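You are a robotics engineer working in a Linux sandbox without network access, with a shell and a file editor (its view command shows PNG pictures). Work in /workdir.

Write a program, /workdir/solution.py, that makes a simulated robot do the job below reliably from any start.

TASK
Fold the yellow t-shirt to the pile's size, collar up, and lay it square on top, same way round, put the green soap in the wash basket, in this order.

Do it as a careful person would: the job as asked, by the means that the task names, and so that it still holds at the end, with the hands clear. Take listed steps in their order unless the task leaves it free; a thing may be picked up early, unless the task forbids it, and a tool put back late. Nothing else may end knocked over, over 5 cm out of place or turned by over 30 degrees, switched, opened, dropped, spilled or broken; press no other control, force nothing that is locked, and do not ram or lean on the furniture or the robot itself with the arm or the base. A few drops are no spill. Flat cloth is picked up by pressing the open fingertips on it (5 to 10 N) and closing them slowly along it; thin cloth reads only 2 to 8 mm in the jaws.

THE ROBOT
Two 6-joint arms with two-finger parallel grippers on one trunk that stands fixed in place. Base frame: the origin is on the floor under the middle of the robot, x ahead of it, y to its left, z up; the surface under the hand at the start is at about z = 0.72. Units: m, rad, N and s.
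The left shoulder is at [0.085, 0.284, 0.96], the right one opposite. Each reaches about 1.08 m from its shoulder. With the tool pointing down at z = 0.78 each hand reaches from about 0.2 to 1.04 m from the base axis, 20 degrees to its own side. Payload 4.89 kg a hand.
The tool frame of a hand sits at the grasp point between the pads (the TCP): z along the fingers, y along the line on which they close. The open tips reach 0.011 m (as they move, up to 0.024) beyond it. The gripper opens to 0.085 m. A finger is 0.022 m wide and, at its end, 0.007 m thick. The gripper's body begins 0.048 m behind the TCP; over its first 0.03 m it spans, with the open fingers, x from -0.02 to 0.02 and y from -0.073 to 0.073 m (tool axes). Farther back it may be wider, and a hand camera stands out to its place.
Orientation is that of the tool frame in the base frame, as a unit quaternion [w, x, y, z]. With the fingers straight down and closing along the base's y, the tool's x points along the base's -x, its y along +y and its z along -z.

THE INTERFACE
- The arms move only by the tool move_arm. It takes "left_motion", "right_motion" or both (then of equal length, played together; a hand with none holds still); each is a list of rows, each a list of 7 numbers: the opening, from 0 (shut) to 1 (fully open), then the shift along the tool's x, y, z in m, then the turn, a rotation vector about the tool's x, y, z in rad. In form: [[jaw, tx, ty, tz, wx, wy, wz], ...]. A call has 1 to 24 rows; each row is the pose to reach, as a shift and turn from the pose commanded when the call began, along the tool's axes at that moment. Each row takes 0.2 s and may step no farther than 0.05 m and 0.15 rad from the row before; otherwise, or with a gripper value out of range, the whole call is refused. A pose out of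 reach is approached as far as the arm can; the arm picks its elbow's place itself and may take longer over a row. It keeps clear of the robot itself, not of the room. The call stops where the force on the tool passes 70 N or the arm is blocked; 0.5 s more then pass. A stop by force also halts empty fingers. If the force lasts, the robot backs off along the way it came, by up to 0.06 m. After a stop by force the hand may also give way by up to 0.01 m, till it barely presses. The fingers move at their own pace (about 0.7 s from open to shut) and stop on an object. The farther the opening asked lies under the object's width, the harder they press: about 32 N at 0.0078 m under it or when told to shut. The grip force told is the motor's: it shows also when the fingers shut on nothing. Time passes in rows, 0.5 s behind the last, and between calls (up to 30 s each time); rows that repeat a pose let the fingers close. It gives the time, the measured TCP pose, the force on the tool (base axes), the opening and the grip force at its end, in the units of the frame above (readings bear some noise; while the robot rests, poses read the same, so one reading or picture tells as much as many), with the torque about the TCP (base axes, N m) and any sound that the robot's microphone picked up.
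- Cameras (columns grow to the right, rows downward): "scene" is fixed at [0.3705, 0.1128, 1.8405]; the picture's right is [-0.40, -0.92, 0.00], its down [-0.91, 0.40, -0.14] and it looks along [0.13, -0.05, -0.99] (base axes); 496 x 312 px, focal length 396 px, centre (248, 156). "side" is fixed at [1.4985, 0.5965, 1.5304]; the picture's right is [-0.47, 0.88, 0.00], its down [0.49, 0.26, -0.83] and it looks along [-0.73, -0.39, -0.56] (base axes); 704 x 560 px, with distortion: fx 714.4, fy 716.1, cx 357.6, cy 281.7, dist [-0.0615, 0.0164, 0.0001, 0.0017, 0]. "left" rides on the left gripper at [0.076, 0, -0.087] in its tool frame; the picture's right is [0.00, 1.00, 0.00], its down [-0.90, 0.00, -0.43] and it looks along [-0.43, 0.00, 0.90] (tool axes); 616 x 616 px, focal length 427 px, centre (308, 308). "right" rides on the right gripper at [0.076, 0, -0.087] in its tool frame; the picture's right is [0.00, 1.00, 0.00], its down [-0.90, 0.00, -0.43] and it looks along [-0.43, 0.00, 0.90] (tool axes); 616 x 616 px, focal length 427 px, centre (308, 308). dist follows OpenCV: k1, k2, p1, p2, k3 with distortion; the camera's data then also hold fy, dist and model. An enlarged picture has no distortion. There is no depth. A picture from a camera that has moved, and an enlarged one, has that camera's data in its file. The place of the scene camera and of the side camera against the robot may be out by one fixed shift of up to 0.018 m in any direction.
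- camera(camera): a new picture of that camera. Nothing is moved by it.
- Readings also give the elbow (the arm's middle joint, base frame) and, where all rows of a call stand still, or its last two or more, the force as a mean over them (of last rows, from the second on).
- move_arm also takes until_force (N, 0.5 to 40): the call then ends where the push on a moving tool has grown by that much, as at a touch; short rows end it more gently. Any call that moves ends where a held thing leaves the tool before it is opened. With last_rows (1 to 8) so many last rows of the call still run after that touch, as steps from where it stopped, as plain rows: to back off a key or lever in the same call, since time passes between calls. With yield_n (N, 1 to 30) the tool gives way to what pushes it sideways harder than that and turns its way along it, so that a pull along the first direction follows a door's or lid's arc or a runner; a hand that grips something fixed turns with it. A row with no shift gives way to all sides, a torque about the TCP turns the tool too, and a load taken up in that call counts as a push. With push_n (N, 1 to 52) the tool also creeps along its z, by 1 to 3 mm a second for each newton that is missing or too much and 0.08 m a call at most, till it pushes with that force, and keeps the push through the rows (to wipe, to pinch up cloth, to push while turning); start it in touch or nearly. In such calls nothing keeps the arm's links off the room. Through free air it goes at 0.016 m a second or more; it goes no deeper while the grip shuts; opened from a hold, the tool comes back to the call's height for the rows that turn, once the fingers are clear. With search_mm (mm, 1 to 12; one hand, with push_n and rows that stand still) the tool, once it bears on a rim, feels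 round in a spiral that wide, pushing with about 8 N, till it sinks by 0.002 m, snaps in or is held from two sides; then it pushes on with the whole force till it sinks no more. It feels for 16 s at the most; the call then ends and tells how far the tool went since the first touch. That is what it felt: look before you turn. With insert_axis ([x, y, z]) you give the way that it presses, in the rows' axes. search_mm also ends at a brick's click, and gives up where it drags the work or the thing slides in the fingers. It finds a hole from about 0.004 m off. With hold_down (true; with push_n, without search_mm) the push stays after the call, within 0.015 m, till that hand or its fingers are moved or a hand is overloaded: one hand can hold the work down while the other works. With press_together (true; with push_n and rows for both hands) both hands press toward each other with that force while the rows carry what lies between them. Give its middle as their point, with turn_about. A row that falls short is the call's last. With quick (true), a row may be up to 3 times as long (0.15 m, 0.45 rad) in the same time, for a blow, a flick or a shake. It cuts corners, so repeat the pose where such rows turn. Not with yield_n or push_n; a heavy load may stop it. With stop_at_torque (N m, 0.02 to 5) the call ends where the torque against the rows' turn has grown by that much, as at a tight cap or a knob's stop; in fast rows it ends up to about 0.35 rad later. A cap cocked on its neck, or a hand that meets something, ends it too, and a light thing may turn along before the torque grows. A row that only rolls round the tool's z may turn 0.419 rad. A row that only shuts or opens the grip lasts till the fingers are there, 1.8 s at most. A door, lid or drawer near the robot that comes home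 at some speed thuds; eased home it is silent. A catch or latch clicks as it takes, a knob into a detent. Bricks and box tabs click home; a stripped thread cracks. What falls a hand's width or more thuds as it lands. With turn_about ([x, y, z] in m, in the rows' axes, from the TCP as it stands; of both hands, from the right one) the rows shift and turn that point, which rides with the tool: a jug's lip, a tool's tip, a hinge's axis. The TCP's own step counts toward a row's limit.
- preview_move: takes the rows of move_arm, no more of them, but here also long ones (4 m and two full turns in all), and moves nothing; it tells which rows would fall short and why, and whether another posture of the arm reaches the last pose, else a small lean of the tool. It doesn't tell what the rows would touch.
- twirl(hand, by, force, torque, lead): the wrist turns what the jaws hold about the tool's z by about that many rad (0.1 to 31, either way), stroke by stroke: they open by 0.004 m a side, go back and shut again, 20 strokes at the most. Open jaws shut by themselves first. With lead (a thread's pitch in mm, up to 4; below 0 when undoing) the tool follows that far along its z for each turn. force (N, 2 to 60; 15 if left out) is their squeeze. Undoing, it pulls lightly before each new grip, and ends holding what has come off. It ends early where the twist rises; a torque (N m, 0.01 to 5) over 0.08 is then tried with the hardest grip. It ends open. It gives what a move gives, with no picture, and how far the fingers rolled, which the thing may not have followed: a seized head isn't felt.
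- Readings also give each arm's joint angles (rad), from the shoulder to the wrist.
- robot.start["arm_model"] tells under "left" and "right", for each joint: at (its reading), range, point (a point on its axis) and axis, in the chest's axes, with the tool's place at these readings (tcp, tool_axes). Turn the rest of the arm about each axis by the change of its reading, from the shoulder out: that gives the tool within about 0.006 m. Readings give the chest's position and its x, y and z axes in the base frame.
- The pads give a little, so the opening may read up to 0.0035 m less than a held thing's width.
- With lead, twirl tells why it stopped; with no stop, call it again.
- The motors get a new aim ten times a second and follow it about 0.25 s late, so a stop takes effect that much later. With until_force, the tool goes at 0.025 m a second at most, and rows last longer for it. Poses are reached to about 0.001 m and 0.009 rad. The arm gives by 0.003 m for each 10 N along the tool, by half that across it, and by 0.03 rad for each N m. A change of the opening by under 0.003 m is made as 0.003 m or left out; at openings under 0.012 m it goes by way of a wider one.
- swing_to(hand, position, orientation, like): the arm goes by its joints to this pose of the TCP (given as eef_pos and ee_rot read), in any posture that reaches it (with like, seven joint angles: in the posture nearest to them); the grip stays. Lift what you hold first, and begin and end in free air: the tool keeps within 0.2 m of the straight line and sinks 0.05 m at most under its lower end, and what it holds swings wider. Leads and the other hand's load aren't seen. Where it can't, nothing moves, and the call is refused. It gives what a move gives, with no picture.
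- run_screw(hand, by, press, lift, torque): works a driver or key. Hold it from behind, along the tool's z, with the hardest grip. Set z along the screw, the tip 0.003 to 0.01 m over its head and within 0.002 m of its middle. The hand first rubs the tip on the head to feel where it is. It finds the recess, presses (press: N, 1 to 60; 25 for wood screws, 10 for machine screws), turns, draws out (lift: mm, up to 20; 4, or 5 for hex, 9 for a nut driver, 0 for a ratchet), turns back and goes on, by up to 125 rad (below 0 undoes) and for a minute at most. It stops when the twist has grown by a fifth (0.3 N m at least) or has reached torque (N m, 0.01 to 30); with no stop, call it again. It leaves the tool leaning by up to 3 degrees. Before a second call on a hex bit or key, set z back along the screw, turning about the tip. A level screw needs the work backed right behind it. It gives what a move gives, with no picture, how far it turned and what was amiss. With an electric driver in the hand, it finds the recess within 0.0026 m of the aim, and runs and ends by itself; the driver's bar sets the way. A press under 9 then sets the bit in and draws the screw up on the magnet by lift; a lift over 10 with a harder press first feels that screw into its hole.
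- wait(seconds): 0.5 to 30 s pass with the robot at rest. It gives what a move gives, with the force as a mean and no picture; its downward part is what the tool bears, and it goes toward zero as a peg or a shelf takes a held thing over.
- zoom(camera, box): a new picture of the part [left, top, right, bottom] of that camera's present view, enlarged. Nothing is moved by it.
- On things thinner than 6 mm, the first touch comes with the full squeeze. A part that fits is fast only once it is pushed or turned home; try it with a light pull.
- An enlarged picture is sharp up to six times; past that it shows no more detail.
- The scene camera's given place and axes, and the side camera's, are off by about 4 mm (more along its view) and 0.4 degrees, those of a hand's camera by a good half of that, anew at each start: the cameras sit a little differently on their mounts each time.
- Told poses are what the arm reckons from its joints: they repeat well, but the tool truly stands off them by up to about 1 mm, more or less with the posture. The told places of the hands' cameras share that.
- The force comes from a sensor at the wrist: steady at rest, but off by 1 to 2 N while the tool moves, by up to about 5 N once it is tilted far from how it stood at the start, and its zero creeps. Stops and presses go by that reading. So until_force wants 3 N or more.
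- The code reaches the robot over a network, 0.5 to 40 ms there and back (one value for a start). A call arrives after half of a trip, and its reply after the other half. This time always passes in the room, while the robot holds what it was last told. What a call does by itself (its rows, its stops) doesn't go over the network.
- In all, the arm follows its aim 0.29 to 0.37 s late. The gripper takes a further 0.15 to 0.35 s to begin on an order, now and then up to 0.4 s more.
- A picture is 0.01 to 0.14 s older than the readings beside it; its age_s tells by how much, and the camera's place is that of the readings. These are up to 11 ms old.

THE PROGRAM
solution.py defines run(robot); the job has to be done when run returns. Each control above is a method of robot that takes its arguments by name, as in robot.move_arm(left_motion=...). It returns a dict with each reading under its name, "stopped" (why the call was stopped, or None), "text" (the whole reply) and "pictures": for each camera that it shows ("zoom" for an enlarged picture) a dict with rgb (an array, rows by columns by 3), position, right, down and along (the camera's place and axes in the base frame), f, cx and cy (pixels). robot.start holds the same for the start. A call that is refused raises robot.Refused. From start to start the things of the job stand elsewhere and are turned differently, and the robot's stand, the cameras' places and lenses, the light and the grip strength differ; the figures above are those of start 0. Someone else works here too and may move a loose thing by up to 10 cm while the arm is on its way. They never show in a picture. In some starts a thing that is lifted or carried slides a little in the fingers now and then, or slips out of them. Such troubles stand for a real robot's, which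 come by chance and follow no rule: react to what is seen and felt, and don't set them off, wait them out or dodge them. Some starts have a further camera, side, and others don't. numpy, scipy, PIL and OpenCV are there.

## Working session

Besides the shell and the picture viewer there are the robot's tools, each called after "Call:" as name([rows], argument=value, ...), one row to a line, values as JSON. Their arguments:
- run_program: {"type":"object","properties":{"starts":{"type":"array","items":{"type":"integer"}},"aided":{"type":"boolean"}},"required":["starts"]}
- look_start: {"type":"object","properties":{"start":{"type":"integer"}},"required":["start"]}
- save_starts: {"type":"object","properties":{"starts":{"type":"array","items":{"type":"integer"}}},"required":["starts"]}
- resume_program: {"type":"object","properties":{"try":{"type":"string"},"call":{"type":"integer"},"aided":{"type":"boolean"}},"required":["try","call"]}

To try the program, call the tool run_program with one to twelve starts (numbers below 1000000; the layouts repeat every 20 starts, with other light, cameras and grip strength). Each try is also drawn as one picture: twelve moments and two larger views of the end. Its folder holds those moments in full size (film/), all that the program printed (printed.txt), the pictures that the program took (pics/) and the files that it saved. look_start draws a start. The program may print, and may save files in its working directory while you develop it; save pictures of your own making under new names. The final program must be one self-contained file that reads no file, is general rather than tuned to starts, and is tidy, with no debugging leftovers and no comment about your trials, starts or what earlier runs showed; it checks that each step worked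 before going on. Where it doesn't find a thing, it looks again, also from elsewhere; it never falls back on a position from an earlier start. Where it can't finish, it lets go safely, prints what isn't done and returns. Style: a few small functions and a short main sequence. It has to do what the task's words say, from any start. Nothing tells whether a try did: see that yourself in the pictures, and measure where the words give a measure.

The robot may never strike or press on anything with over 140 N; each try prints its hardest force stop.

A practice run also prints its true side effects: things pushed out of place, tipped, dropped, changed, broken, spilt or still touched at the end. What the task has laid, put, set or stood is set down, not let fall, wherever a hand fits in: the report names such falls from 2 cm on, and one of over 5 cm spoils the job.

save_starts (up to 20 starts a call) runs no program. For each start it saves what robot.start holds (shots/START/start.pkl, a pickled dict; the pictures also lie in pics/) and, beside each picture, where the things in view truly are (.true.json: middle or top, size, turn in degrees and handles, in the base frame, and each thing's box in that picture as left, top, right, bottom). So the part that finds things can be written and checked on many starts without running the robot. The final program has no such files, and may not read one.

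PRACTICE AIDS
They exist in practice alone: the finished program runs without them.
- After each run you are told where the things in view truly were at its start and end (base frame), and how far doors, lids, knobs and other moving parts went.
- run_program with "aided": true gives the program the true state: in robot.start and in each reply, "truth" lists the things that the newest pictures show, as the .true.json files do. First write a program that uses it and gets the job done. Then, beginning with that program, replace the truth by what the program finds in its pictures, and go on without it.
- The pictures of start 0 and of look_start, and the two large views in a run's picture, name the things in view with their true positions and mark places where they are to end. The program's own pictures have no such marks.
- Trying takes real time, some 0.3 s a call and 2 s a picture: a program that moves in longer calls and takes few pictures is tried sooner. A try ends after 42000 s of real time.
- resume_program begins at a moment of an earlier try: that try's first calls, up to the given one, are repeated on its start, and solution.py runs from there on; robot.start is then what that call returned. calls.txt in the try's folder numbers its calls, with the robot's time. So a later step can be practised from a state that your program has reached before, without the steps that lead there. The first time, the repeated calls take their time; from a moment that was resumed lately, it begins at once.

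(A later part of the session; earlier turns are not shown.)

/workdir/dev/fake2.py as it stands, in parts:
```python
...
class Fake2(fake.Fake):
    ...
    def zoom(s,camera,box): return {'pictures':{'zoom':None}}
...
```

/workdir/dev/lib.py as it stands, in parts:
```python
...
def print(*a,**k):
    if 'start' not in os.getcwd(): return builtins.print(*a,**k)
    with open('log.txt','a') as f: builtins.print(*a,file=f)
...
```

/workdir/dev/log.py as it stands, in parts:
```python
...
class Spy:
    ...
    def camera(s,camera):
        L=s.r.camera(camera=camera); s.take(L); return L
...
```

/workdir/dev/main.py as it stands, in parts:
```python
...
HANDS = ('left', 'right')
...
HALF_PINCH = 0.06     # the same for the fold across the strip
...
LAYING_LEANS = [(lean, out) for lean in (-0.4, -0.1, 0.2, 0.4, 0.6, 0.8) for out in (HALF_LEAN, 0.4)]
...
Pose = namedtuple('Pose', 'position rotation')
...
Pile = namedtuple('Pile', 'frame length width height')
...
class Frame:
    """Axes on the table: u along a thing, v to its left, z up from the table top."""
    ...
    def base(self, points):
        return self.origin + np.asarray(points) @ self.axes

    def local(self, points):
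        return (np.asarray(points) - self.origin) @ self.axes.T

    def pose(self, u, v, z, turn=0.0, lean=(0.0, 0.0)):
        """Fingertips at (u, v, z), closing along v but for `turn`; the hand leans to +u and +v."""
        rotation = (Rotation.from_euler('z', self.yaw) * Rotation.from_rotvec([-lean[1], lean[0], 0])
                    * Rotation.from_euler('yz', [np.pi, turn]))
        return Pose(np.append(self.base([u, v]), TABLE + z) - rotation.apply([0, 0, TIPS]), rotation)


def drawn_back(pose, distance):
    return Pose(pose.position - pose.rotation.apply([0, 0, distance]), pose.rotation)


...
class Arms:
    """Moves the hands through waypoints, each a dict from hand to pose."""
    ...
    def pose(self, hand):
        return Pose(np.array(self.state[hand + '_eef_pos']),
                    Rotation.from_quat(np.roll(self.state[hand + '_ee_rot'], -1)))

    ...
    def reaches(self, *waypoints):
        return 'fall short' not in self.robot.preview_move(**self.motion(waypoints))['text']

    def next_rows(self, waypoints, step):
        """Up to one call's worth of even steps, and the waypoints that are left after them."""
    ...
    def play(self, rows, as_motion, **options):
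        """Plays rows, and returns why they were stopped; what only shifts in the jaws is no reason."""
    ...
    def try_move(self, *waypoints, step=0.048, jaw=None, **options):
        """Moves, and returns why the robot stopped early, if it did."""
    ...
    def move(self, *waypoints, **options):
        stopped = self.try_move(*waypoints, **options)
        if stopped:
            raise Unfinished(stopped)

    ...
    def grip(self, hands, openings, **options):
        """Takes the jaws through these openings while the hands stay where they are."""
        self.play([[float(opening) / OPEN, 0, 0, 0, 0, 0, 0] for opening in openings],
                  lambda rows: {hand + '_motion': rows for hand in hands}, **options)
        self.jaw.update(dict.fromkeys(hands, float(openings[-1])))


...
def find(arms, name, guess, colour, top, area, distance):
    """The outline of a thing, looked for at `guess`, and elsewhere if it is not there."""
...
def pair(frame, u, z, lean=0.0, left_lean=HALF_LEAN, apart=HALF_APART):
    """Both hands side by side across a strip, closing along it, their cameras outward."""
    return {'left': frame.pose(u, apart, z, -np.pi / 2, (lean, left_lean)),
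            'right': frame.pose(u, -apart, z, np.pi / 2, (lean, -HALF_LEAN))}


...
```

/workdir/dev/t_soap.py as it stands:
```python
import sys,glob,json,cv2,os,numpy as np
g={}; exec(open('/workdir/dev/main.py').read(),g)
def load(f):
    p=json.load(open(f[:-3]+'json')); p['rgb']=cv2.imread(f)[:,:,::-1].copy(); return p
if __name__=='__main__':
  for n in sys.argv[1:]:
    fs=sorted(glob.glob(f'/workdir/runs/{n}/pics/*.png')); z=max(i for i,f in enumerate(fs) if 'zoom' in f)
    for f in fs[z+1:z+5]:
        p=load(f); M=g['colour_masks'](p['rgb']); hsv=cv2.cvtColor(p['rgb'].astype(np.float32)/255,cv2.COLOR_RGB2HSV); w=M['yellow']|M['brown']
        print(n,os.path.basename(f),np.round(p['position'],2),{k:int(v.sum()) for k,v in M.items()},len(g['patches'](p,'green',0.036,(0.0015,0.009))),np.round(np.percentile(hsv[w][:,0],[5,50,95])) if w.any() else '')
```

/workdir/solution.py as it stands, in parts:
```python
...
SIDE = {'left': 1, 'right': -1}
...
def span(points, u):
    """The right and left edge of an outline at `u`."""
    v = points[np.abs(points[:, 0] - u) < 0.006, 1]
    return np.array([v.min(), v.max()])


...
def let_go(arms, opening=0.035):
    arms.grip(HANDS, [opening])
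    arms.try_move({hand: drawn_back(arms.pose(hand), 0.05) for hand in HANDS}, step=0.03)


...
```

View /workdir/runs/023_start11007/film.png

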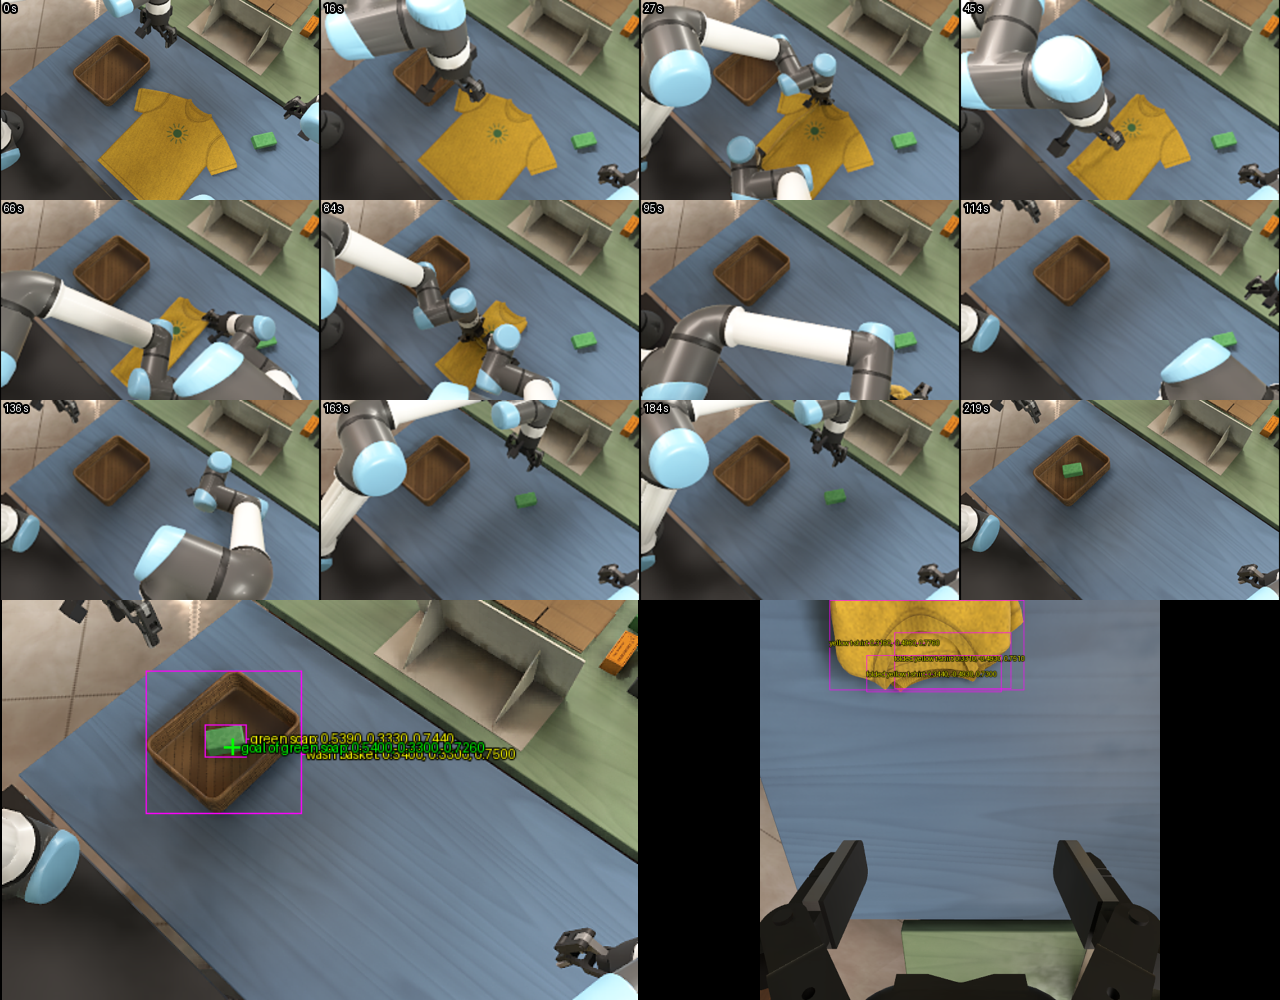

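```bash
cd /workdir; ls runs/023_start11007/pics/*.png | sed -n 5,18p | xargs -n1 basename | tr '\n' ' '; cat > dev/mk.py <<'E'
# usage: mk.py RUN DIAG : solution.py = main + the pile of that run + a diagnostic run()
import sys,glob,os; sys.path.insert(0,'/workdir/dev')
from t_soap import load,g
import numpy as np
fs=[f for f in sorted(glob.glob(f'/workdir/runs/{sys.argv[1]}/pics/*.png')) if not os.path.basename(f).startswith('000')]; num=[int(os.path.basename(f)[:3]) for f in fs]
k=next(i for i in range(4,len(fs)) if 'right' in fs[i] and 'right' in fs[i-1] and num[i]-num[i-1]>14)
p=load(fs[k-1]); H=0.041
o=[o for o,w in g['patches'](p,'yellow',H-0.012,(0.028,0.075)) if w][0]
fr,P=g['fit_shirt'](o,g['fit_box'](o).frame.yaw); L,W=np.ptp(P,axis=0); O=fr.base([g['middle'](P)[0],0]); print(fs[k-1],O,fr.yaw,L,W)
open('/workdir/solution.py','w').write(open('/workdir/dev/main.py').read()+f"\nPILE=Pile(Frame({O.tolist()},{fr.yaw}),{L},{W},{H})\n"+open(sys.argv[2]).read())
E
cat > dev/d3.py <<'E'

def snap(robot, cam, r=0.17):
    p = CAMS.get(cam) or CAMS.setdefault(cam, robot.camera(camera=cam)['pictures'][cam])
    X = np.array([*PILE.frame.origin, 0.80]) - p['position']; z = X @ p['along']
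    x, y, h = p['cx'] + p['f'] * (X @ p['right']) / z, p['cy'] + p['f'] * (X @ p['down']) / z, p['f'] * r / z
    H, W = p['rgb'].shape[:2]
    robot.zoom(camera=cam, box=[int(max(x - h, 0)), int(max(y - h, 0)), int(min(x + h, W)), int(min(y + h, H))])
CAMS = {}

def run(robot):
    arms = Arms(robot); arms.jaw = {h: 0.0 for h in HANDS}; pile = PILE
    end = -pile.length / 2 + HALF_PINCH / 2 - 0.005
    above = {h: arms.pose(h) for h in HANDS}
    lean = next(l for l in LAYING_LEANS if all(arms.reaches(pair(pile.frame, end - d, pile.height + 0.02, *l)) for d in (0, 0.0125, 0.025)))
    print(lean)
    touching = {hand: Pose(pose.position - [0, 0, 0.03], pose.rotation) for hand, pose in above.items()}
    track, _ = arms.next_rows([touching, pair(pile.frame, end, pile.height + 0.02, *lean)], 0.025)
    snap(robot, 'side')
    for part in (track[:5], track[5:9], track[9:12], track[12:]):
        arms.play(part, arms.motion); snap(robot, 'side'); print([np.round(arms.state[h + '_force'], 1) for h in HANDS])
    arms.grip(HANDS, [0.04]); snap(robot, 'side'); print([np.round(arms.state[h + '_force'], 1) for h in HANDS])
    arms.try_move({hand: drawn_back(arms.pose(hand), 0.05) for hand in HANDS}, step=0.03); snap(robot, 'side')
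    arms.move(above); snap(robot, 'side')
    outline = find(arms, 'pile', pile.frame.origin, 'yellow', pile.height + 0.015, (0.028, 0.12), 0.42)
    P = pile.frame.local(outline); print(np.round(P.min(0), 3), np.round(P.max(0), 3))
E
python dev/mk.py 023_start11007 dev/d3.py && tail -2 solution.py
```

```text
003_right.png 006_right.png 014_right.png 018_left.png 021_left.png 024_left.png 041_left.png 057_left.png 060_right.png 128_right.png 131_left.png 134_left.png 138_right.png 141_right.png /workdir/runs/023_start11007/pics/060_right.png [ 0.3310138  -0.49220894] 0.17753545550568592 0.22241505710475265 0.1847603226615965
    outline = find(arms, 'pile', pile.frame.origin, 'yellow', pile.height + 0.015, (0.028, 0.12), 0.42)
    P = pile.frame.local(outline); print(np.round(P.min(0), 3), np.round(P.max(0), 3))
```

View /workdir/runs/023_start11007/pics/000_side.png

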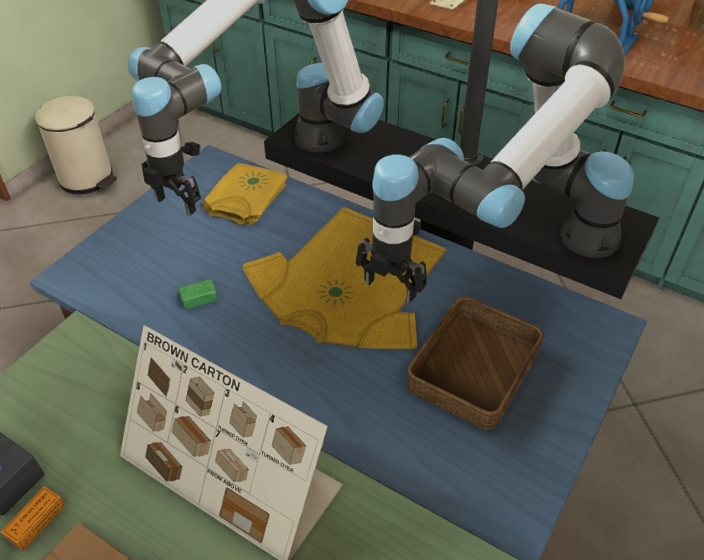

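Call:
resume_program(try="023_start11007", call=103)

```text
start 11007: the program ran to its end; ended at 111 s after 31 calls; force stops 0; side effects: none; picture: runs/024_start11007/film.png
truly, at the start (base frame, m): yellow t-shirt middle [0.451, -0.07, 0.722], its own corners (two of the hem, then the upper outer ends) [[0.22, 0.097, 0.722], [0.22, -0.236, 0.722], [0.566, -0.322, 0.723], [0.566, 0.182, 0.723]], the middle of its top edge [0.654, -0.07, 0.722], 100% lying open; green soap middle [0.708, -0.349, 0.738], turned 144.0 degrees; wash basket top [0.54, 0.33, 0.726], turned -90.0 degrees; wash basket middle [0.54, 0.33, 0.75], turned -90.0 degrees
truly, at the end (base frame, m): yellow t-shirt middle [0.315, -0.495, 0.775], its own corners (two of the hem, then the upper outer ends) [[0.396, -0.423, 0.763], [0.41, -0.501, 0.771], [0.37, -0.468, 0.773], [0.346, -0.475, 0.788]], the middle of its top edge [0.426, -0.489, 0.763], 26% lying open; green soap middle [0.708, -0.349, 0.738], turned 144.0 degrees; wash basket top [0.54, 0.33, 0.726], turned -90.0 degrees; wash basket middle [0.54, 0.33, 0.75], turned -90.0 degrees; folded yellow t-shirt middle [0.331, -0.493, 0.751], turned -80.0 degrees; folded yellow t-shirt middle [0.344, -0.493, 0.73], turned -83.0 degrees
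(0.6, 0.14)
[array([-0.8, -0.7, -1. ]), array([-0.5,  0.5,  0.6])]
[array([ 0.8, -0.2, -1.5]), array([-0.4,  0.1, -0.8])]
[array([ 0.5,  0.1, -2.6]), array([-0.4, -1.1, -1.3])]
[array([ 1.1,  0.4, -0.1]), array([-0.2,  0.3, -0.8])]
[array([ 0.1,  1. , -0.3]), array([-1.2, -1.1,  0.1])]
[-0.117 -0.104] [0.105 0.099]
```

```bash
cd /workdir; cp dev/main_023.py solution.py; cat > dev/mz.py <<'E'
import sys,glob,cv2,numpy as np
rows=[]
for d in sys.argv[1:]:
    fs=sorted(glob.glob(f'/workdir/runs/{d}*/pics/*zoom*.png'))+sorted(glob.glob(f'/workdir/runs/{d}*/pics/*right.png'))[-1:]
    T=[cv2.resize(cv2.imread(f),(400,400),interpolation=cv2.INTER_AREA) for f in fs]
    while len(T)%5: T.append(np.zeros((400,400,3),np.uint8))
    rows+=[np.hstack(T[i:i+5]) for i in range(0,len(T),5)]
cv2.imwrite('/workdir/dev/v.png',np.vstack(rows))
E
python dev/mz.py 024
```

```text
(no output)
```

View /workdir/dev/v.png

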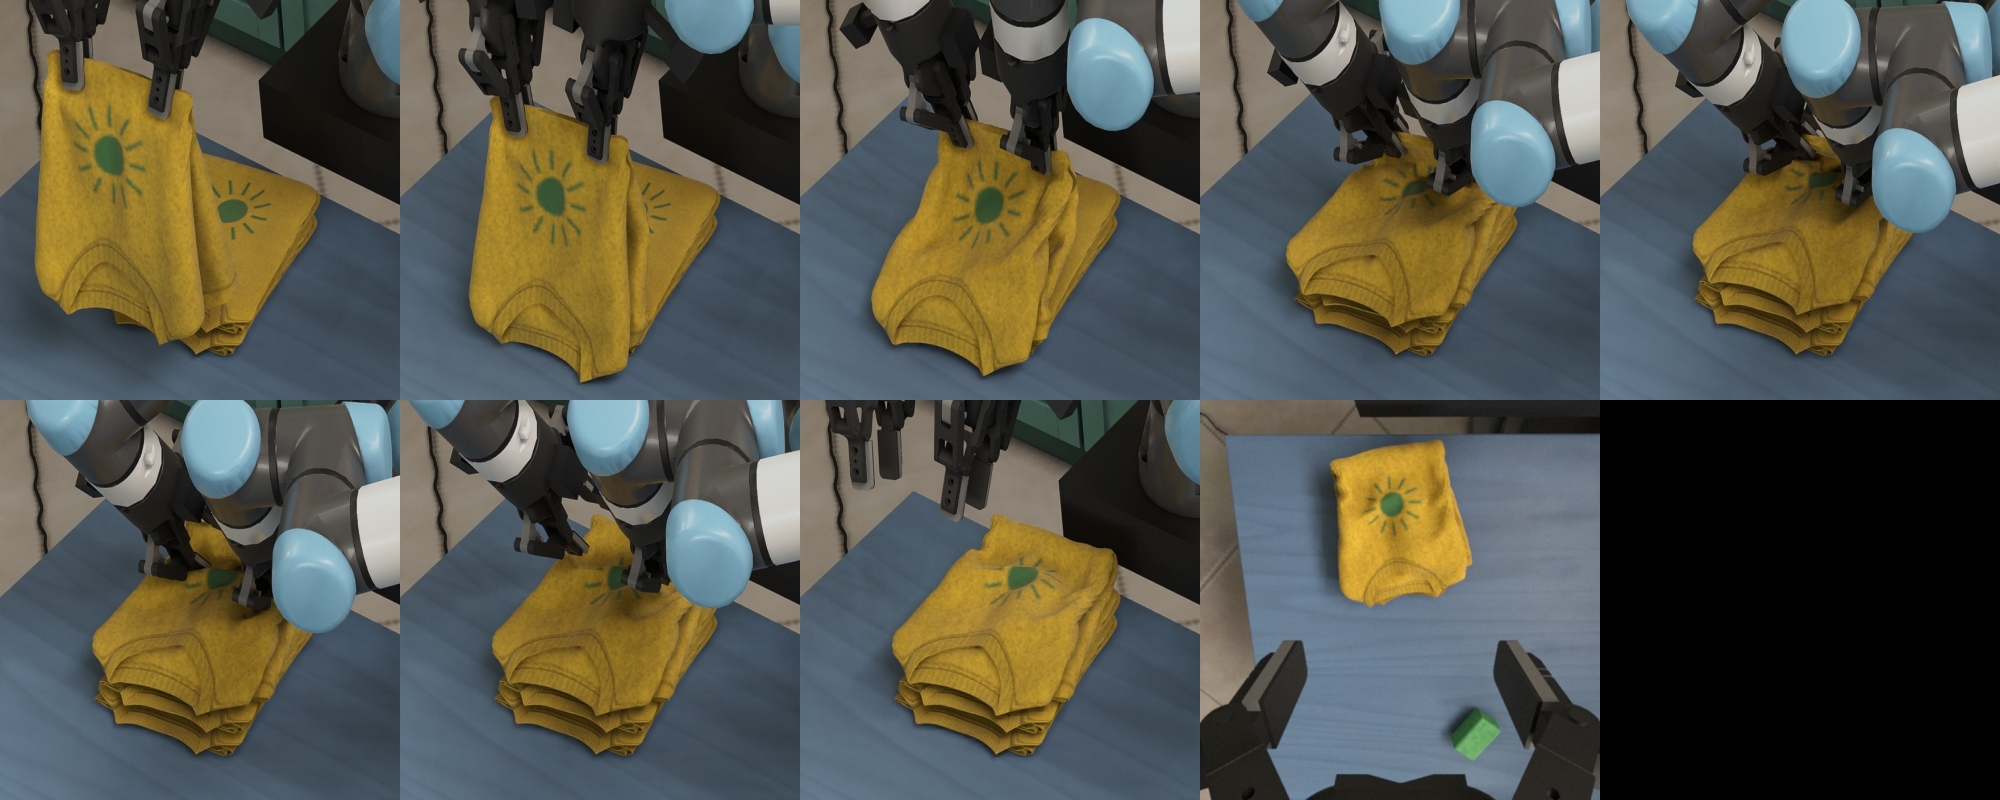

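```bash
cd /workdir; python - <<'E'
s=open('dev/d3.py').read()
a=s.index("    track, _ =");b=s.index("    outline = find")
s=s[:a]+'''    start, top, low = end + pile.length + 0.004 - HALF_PINCH / 2 + 0.025, pile.length + 0.004 - HALF_PINCH / 2, 0.02
    way = [touching]
    for share in SHARES:
        u, z = start + share * (end - start), pile.height + top + share * (low - top) + RAISE
        l = next(l for l in LAYING_LEANS if all(arms.reaches(*way, pair(pile.frame, u - d, z, *l)) for d in (0, 0.0125, 0.025)))
        print(share, l); way.append(pair(pile.frame, u, z, *l))
    print(arms.try_move(*way, pair(pile.frame, end, pile.height + 0.02, *lean), step=0.025)); snap(robot, 'side')
    let_go(arms, 0.04)
    arms.move(above); snap(robot, 'side')
'''+s[b:]+"    print('fill', cv2.contourArea(P.astype('f4')) / np.prod(cv2.minAreaRect(P.astype('f4'))[1]), [np.round(1000 * span(P, u)).tolist() for u in (-0.095, -0.04, 0, 0.04, 0.07)])\nSHARES = (0.45, 0.7); RAISE = 0.0\n"
open('dev/d4.py','w').write(s)
E
python dev/mk.py 023_start11007 dev/d4.py && python -c "import ast;ast.parse(open('/workdir/solution.py').read())" && tail -2 solution.py
```

```text
/workdir/runs/023_start11007/pics/060_right.png [ 0.3310138  -0.49220894] 0.17753545550568592 0.22241505710475265 0.1847603226615965
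    print('fill', cv2.contourArea(P.astype('f4')) / np.prod(cv2.minAreaRect(P.astype('f4'))[1]), [np.round(1000 * span(P, u)).tolist() for u in (-0.095, -0.04, 0, 0.04, 0.07)])
SHARES = (0.45, 0.7); RAISE = 0.0
```

Call:
resume_program(try="023_start11007", call=103)

```text
start 11007: the program ran to its end; ended at 108 s after 36 calls; force stops 0; side effects: none; picture: runs/025_start11007/film.png
truly, at the start (base frame, m): yellow t-shirt middle [0.451, -0.07, 0.722], its own corners (two of the hem, then the upper outer ends) [[0.22, 0.097, 0.722], [0.22, -0.236, 0.722], [0.566, -0.322, 0.723], [0.566, 0.182, 0.723]], the middle of its top edge [0.654, -0.07, 0.722], 100% lying open; green soap middle [0.708, -0.349, 0.738], turned 144.0 degrees; wash basket top [0.54, 0.33, 0.726], turned -90.0 degrees; wash basket middle [0.54, 0.33, 0.75], turned -90.0 degrees
truly, at the end (base frame, m): yellow t-shirt middle [0.316, -0.496, 0.776], its own corners (two of the hem, then the upper outer ends) [[0.406, -0.428, 0.77], [0.412, -0.505, 0.771], [0.373, -0.468, 0.778], [0.355, -0.477, 0.787]], the middle of its top edge [0.425, -0.491, 0.763], 27% lying open; green soap middle [0.708, -0.349, 0.738], turned 144.0 degrees; wash basket top [0.54, 0.33, 0.726], turned -90.0 degrees; wash basket middle [0.54, 0.33, 0.75], turned -90.0 degrees; folded yellow t-shirt middle [0.331, -0.493, 0.751], turned -80.0 degrees; folded yellow t-shirt middle [0.344, -0.493, 0.73], turned -83.0 degrees
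(0.6, 0.14)
0.45 (-0.1, 0.4)
0.7 (0.2, 0.14)
None
[-0.117 -0.108] [0.105 0.099]
fill 0.806788812060518 [[-78.0, 80.0], [-81.0, 83.0], [-93.0, 88.0], [-104.0, 95.0], [-108.0, 99.0]]
```

```bash
cd /workdir; cp dev/main_023.py solution.py; python dev/mz.py 025
```

```text
(no output)
```

View /workdir/dev/v.png

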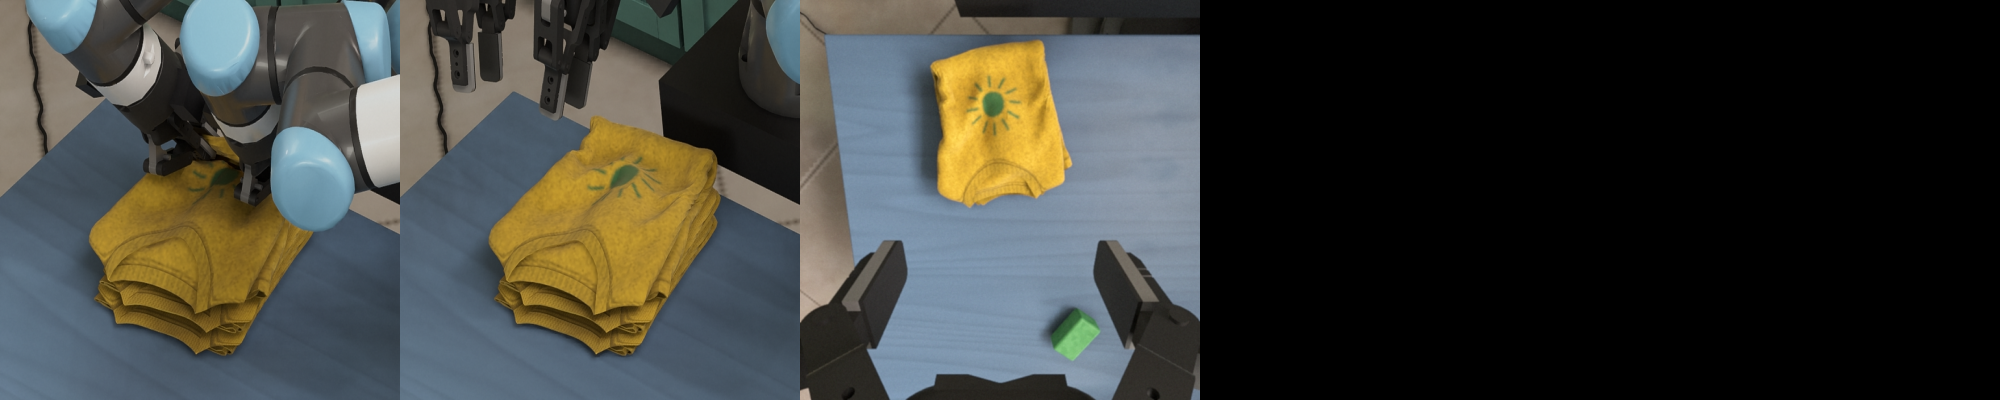

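```bash
cd /workdir; python - <<'E'
s=open('dev/d4.py').read()
s=s.replace("    way = [touching]\n","""    def wide(w): return {h: Pose(p.position + [*(SIDE[h] * WIDER * pile.frame.axes[1]), 0], p.rotation) for h, p in w.items()}
    way = [touching]
""").replace("print(arms.try_move(*way, pair(pile.frame, end, pile.height + 0.02, *lean), step=0.025))","print(arms.try_move(*map(wide, way + [pair(pile.frame, end, pile.height + 0.02, *lean)]), step=0.025), [np.round(arms.state[h + '_force'], 1) for h in HANDS], [arms.state[h + '_opening'] for h in HANDS])")
open('dev/d5.py','w').write(s+"SHARES = (); WIDER = 0.005\n")
open('dev/d6.py','w').write(s+"SHARES = (0.45, 0.7); RAISE = 0.025; WIDER = 0.0\n")
E
python dev/mk.py 023_start11007 dev/d5.py && python -c "import ast;ast.parse(open('/workdir/solution.py').read())" && tail -1 solution.py
```

```text
/workdir/runs/023_start11007/pics/060_right.png [ 0.3310138  -0.49220894] 0.17753545550568592 0.22241505710475265 0.1847603226615965
SHARES = (); WIDER = 0.005
```

Call:
resume_program(try="023_start11007", call=103)

```text
start 11007: the program ran to its end; ended at 109 s after 22 calls; force stops 0; side effects: none; picture: runs/026_start11007/film.png
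truly, at the start (base frame, m): yellow t-shirt middle [0.451, -0.07, 0.722], its own corners (two of the hem, then the upper outer ends) [[0.22, 0.097, 0.722], [0.22, -0.236, 0.722], [0.566, -0.322, 0.723], [0.566, 0.182, 0.723]], the middle of its top edge [0.654, -0.07, 0.722], 100% lying open; green soap middle [0.708, -0.349, 0.738], turned 144.0 degrees; wash basket top [0.54, 0.33, 0.726], turned -90.0 degrees; wash basket middle [0.54, 0.33, 0.75], turned -90.0 degrees
truly, at the end (base frame, m): yellow t-shirt middle [0.315, -0.495, 0.775], its own corners (two of the hem, then the upper outer ends) [[0.402, -0.42, 0.773], [0.41, -0.505, 0.772], [0.367, -0.464, 0.771], [0.347, -0.471, 0.784]], the middle of its top edge [0.427, -0.488, 0.763], 27% lying open; green soap middle [0.708, -0.349, 0.738], turned 144.0 degrees; wash basket top [0.54, 0.33, 0.726], turned -90.0 degrees; wash basket middle [0.54, 0.33, 0.75], turned -90.0 degrees; folded yellow t-shirt middle [0.331, -0.493, 0.751], turned -80.0 degrees; folded yellow t-shirt middle [0.344, -0.493, 0.73], turned -83.0 degrees
(0.6, 0.14)
None [array([ 2.2, -1.9, -0.8]), array([-0.4,  2. , -0.6])] [0.0064, 0.0073]
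[-0.116 -0.106] [0.108 0.102]
fill 0.817170502873561 [[-80.0, 82.0], [-84.0, 87.0], [-95.0, 94.0], [-103.0, 99.0], [-105.0, 102.0]]
```

```bash
cd /workdir; python dev/mk.py 023_start11007 dev/d6.py && tail -1 solution.py
```

```text
/workdir/runs/023_start11007/pics/060_right.png [ 0.3310138  -0.49220894] 0.17753545550568592 0.22241505710475265 0.1847603226615965
SHARES = (0.45, 0.7); RAISE = 0.025; WIDER = 0.0
```

Call:
resume_program(try="023_start11007", call=103)

```text
start 11007: the program ran to its end; ended at 109 s after 36 calls; force stops 0; side effects: none; picture: runs/027_start11007/film.png
truly, at the start (base frame, m): yellow t-shirt middle [0.451, -0.07, 0.722], its own corners (two of the hem, then the upper outer ends) [[0.22, 0.097, 0.722], [0.22, -0.236, 0.722], [0.566, -0.322, 0.723], [0.566, 0.182, 0.723]], the middle of its top edge [0.654, -0.07, 0.722], 100% lying open; green soap middle [0.708, -0.349, 0.738], turned 144.0 degrees; wash basket top [0.54, 0.33, 0.726], turned -90.0 degrees; wash basket middle [0.54, 0.33, 0.75], turned -90.0 degrees
truly, at the end (base frame, m): yellow t-shirt middle [0.315, -0.496, 0.775], its own corners (two of the hem, then the upper outer ends) [[0.402, -0.436, 0.773], [0.41, -0.499, 0.772], [0.37, -0.467, 0.77], [0.35, -0.47, 0.779]], the middle of its top edge [0.426, -0.488, 0.763], 26% lying open; green soap middle [0.708, -0.349, 0.738], turned 144.0 degrees; wash basket top [0.54, 0.33, 0.726], turned -90.0 degrees; wash basket middle [0.54, 0.33, 0.75], turned -90.0 degrees; folded yellow t-shirt middle [0.331, -0.493, 0.751], turned -80.0 degrees; folded yellow t-shirt middle [0.344, -0.493, 0.73], turned -83.0 degrees
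(0.6, 0.14)
0.45 (-0.1, 0.4)
0.7 (0.2, 0.14)
None [array([ 1.3,  0.2, -1. ]), array([ 0.2, -1.3, -0.1])] [0.0064, 0.0073]
[-0.118 -0.105] [0.106 0.096]
fill 0.8268401107728565 [[-79.0, 79.0], [-84.0, 84.0], [-93.0, 88.0], [-103.0, 93.0], [-104.0, 93.0]]
```

```bash
cd /workdir; cp dev/main_023.py solution.py; python dev/mz.py 026 027
```

```text
(no output)
```

View /workdir/dev/v.png

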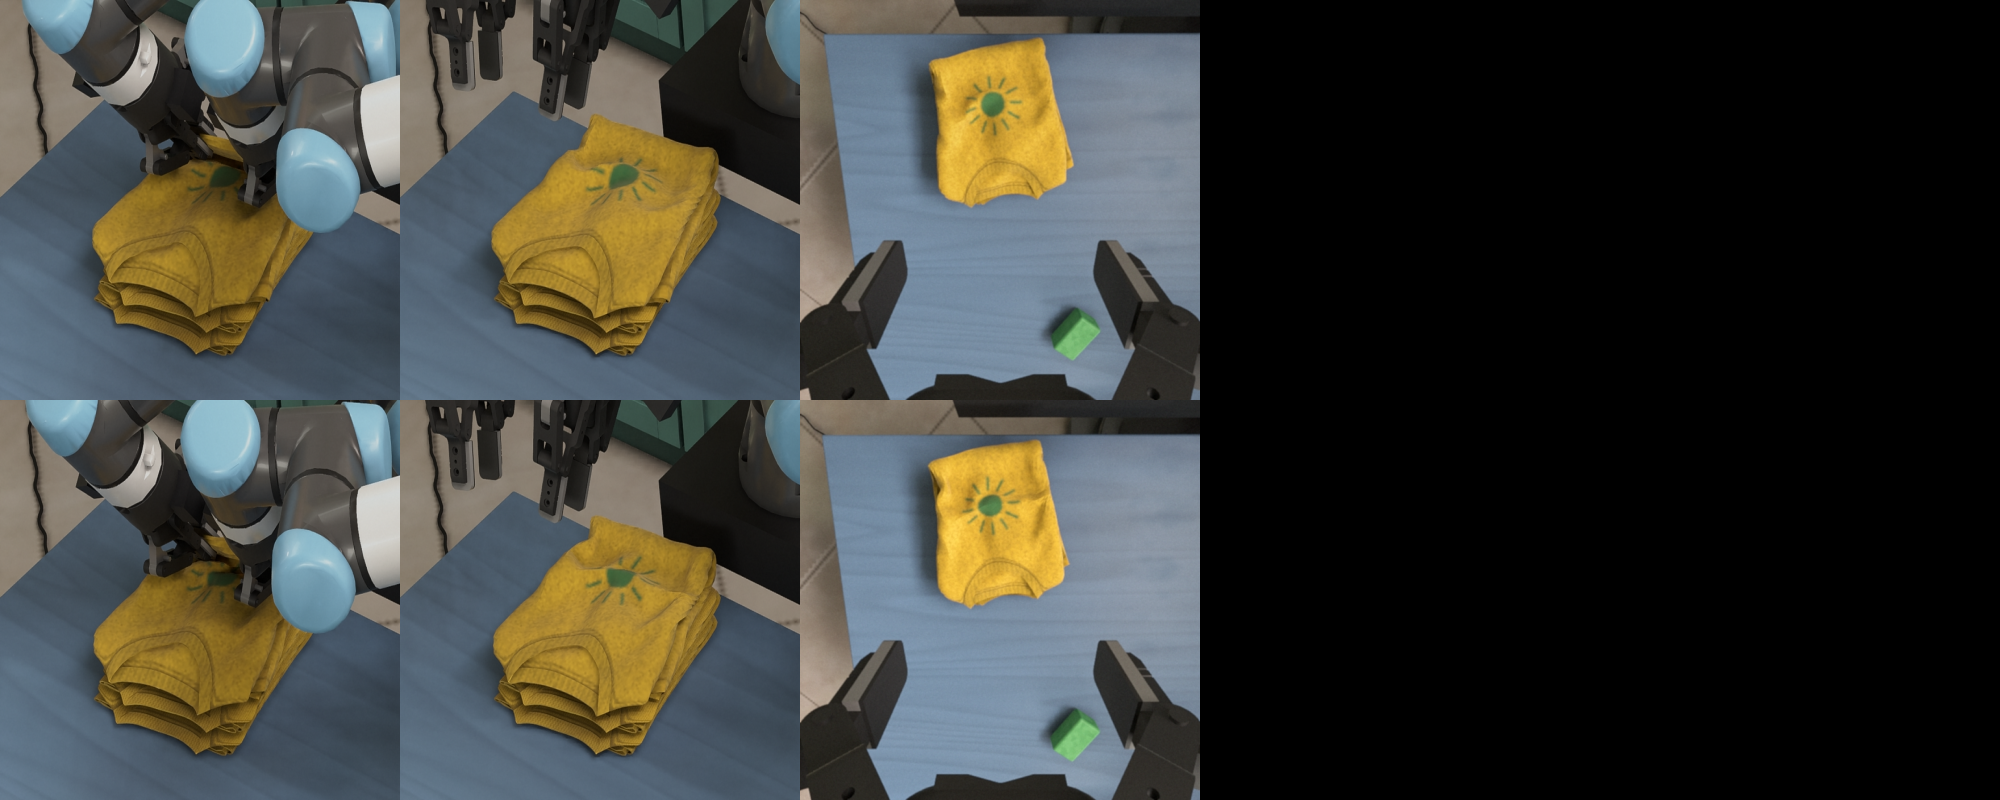

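```bash
cd /workdir; cmp solution.py runs/023_start11032/solution.py && echo "solution.py = version of the last batch"; grep -nE "open\(|truth|imwrite|pickle|print\(" solution.py; grep -c "^def run" solution.py; mv runs/019_start10012 /tmp/hold/; python dev/stat2.py 012 013 016 017 018 019 023 | awk -F'|' 'NR>1 && $1!~/mean|std/ {split($1,a," "); split($3,b," "); n++; if (b[1]>15) print a[1], "stick", b[1], "over", b[2]} END {print n, "measured"}'; mv /tmp/hold/019_start10012 runs/
```

```text
solution.py = version of the last batch
475:        print(f'Not done well: the folded shirt stands {100 * over:.1f} cm over the edge of the pile.')
605:        print(f'Not done: {" and ".join(to_do)} ({reason}).')
1
7015 stick 16 over 7
8014 stick 16 over 10
9005 stick 17 over 12
11007 stick 21 over 14
82 measured
```

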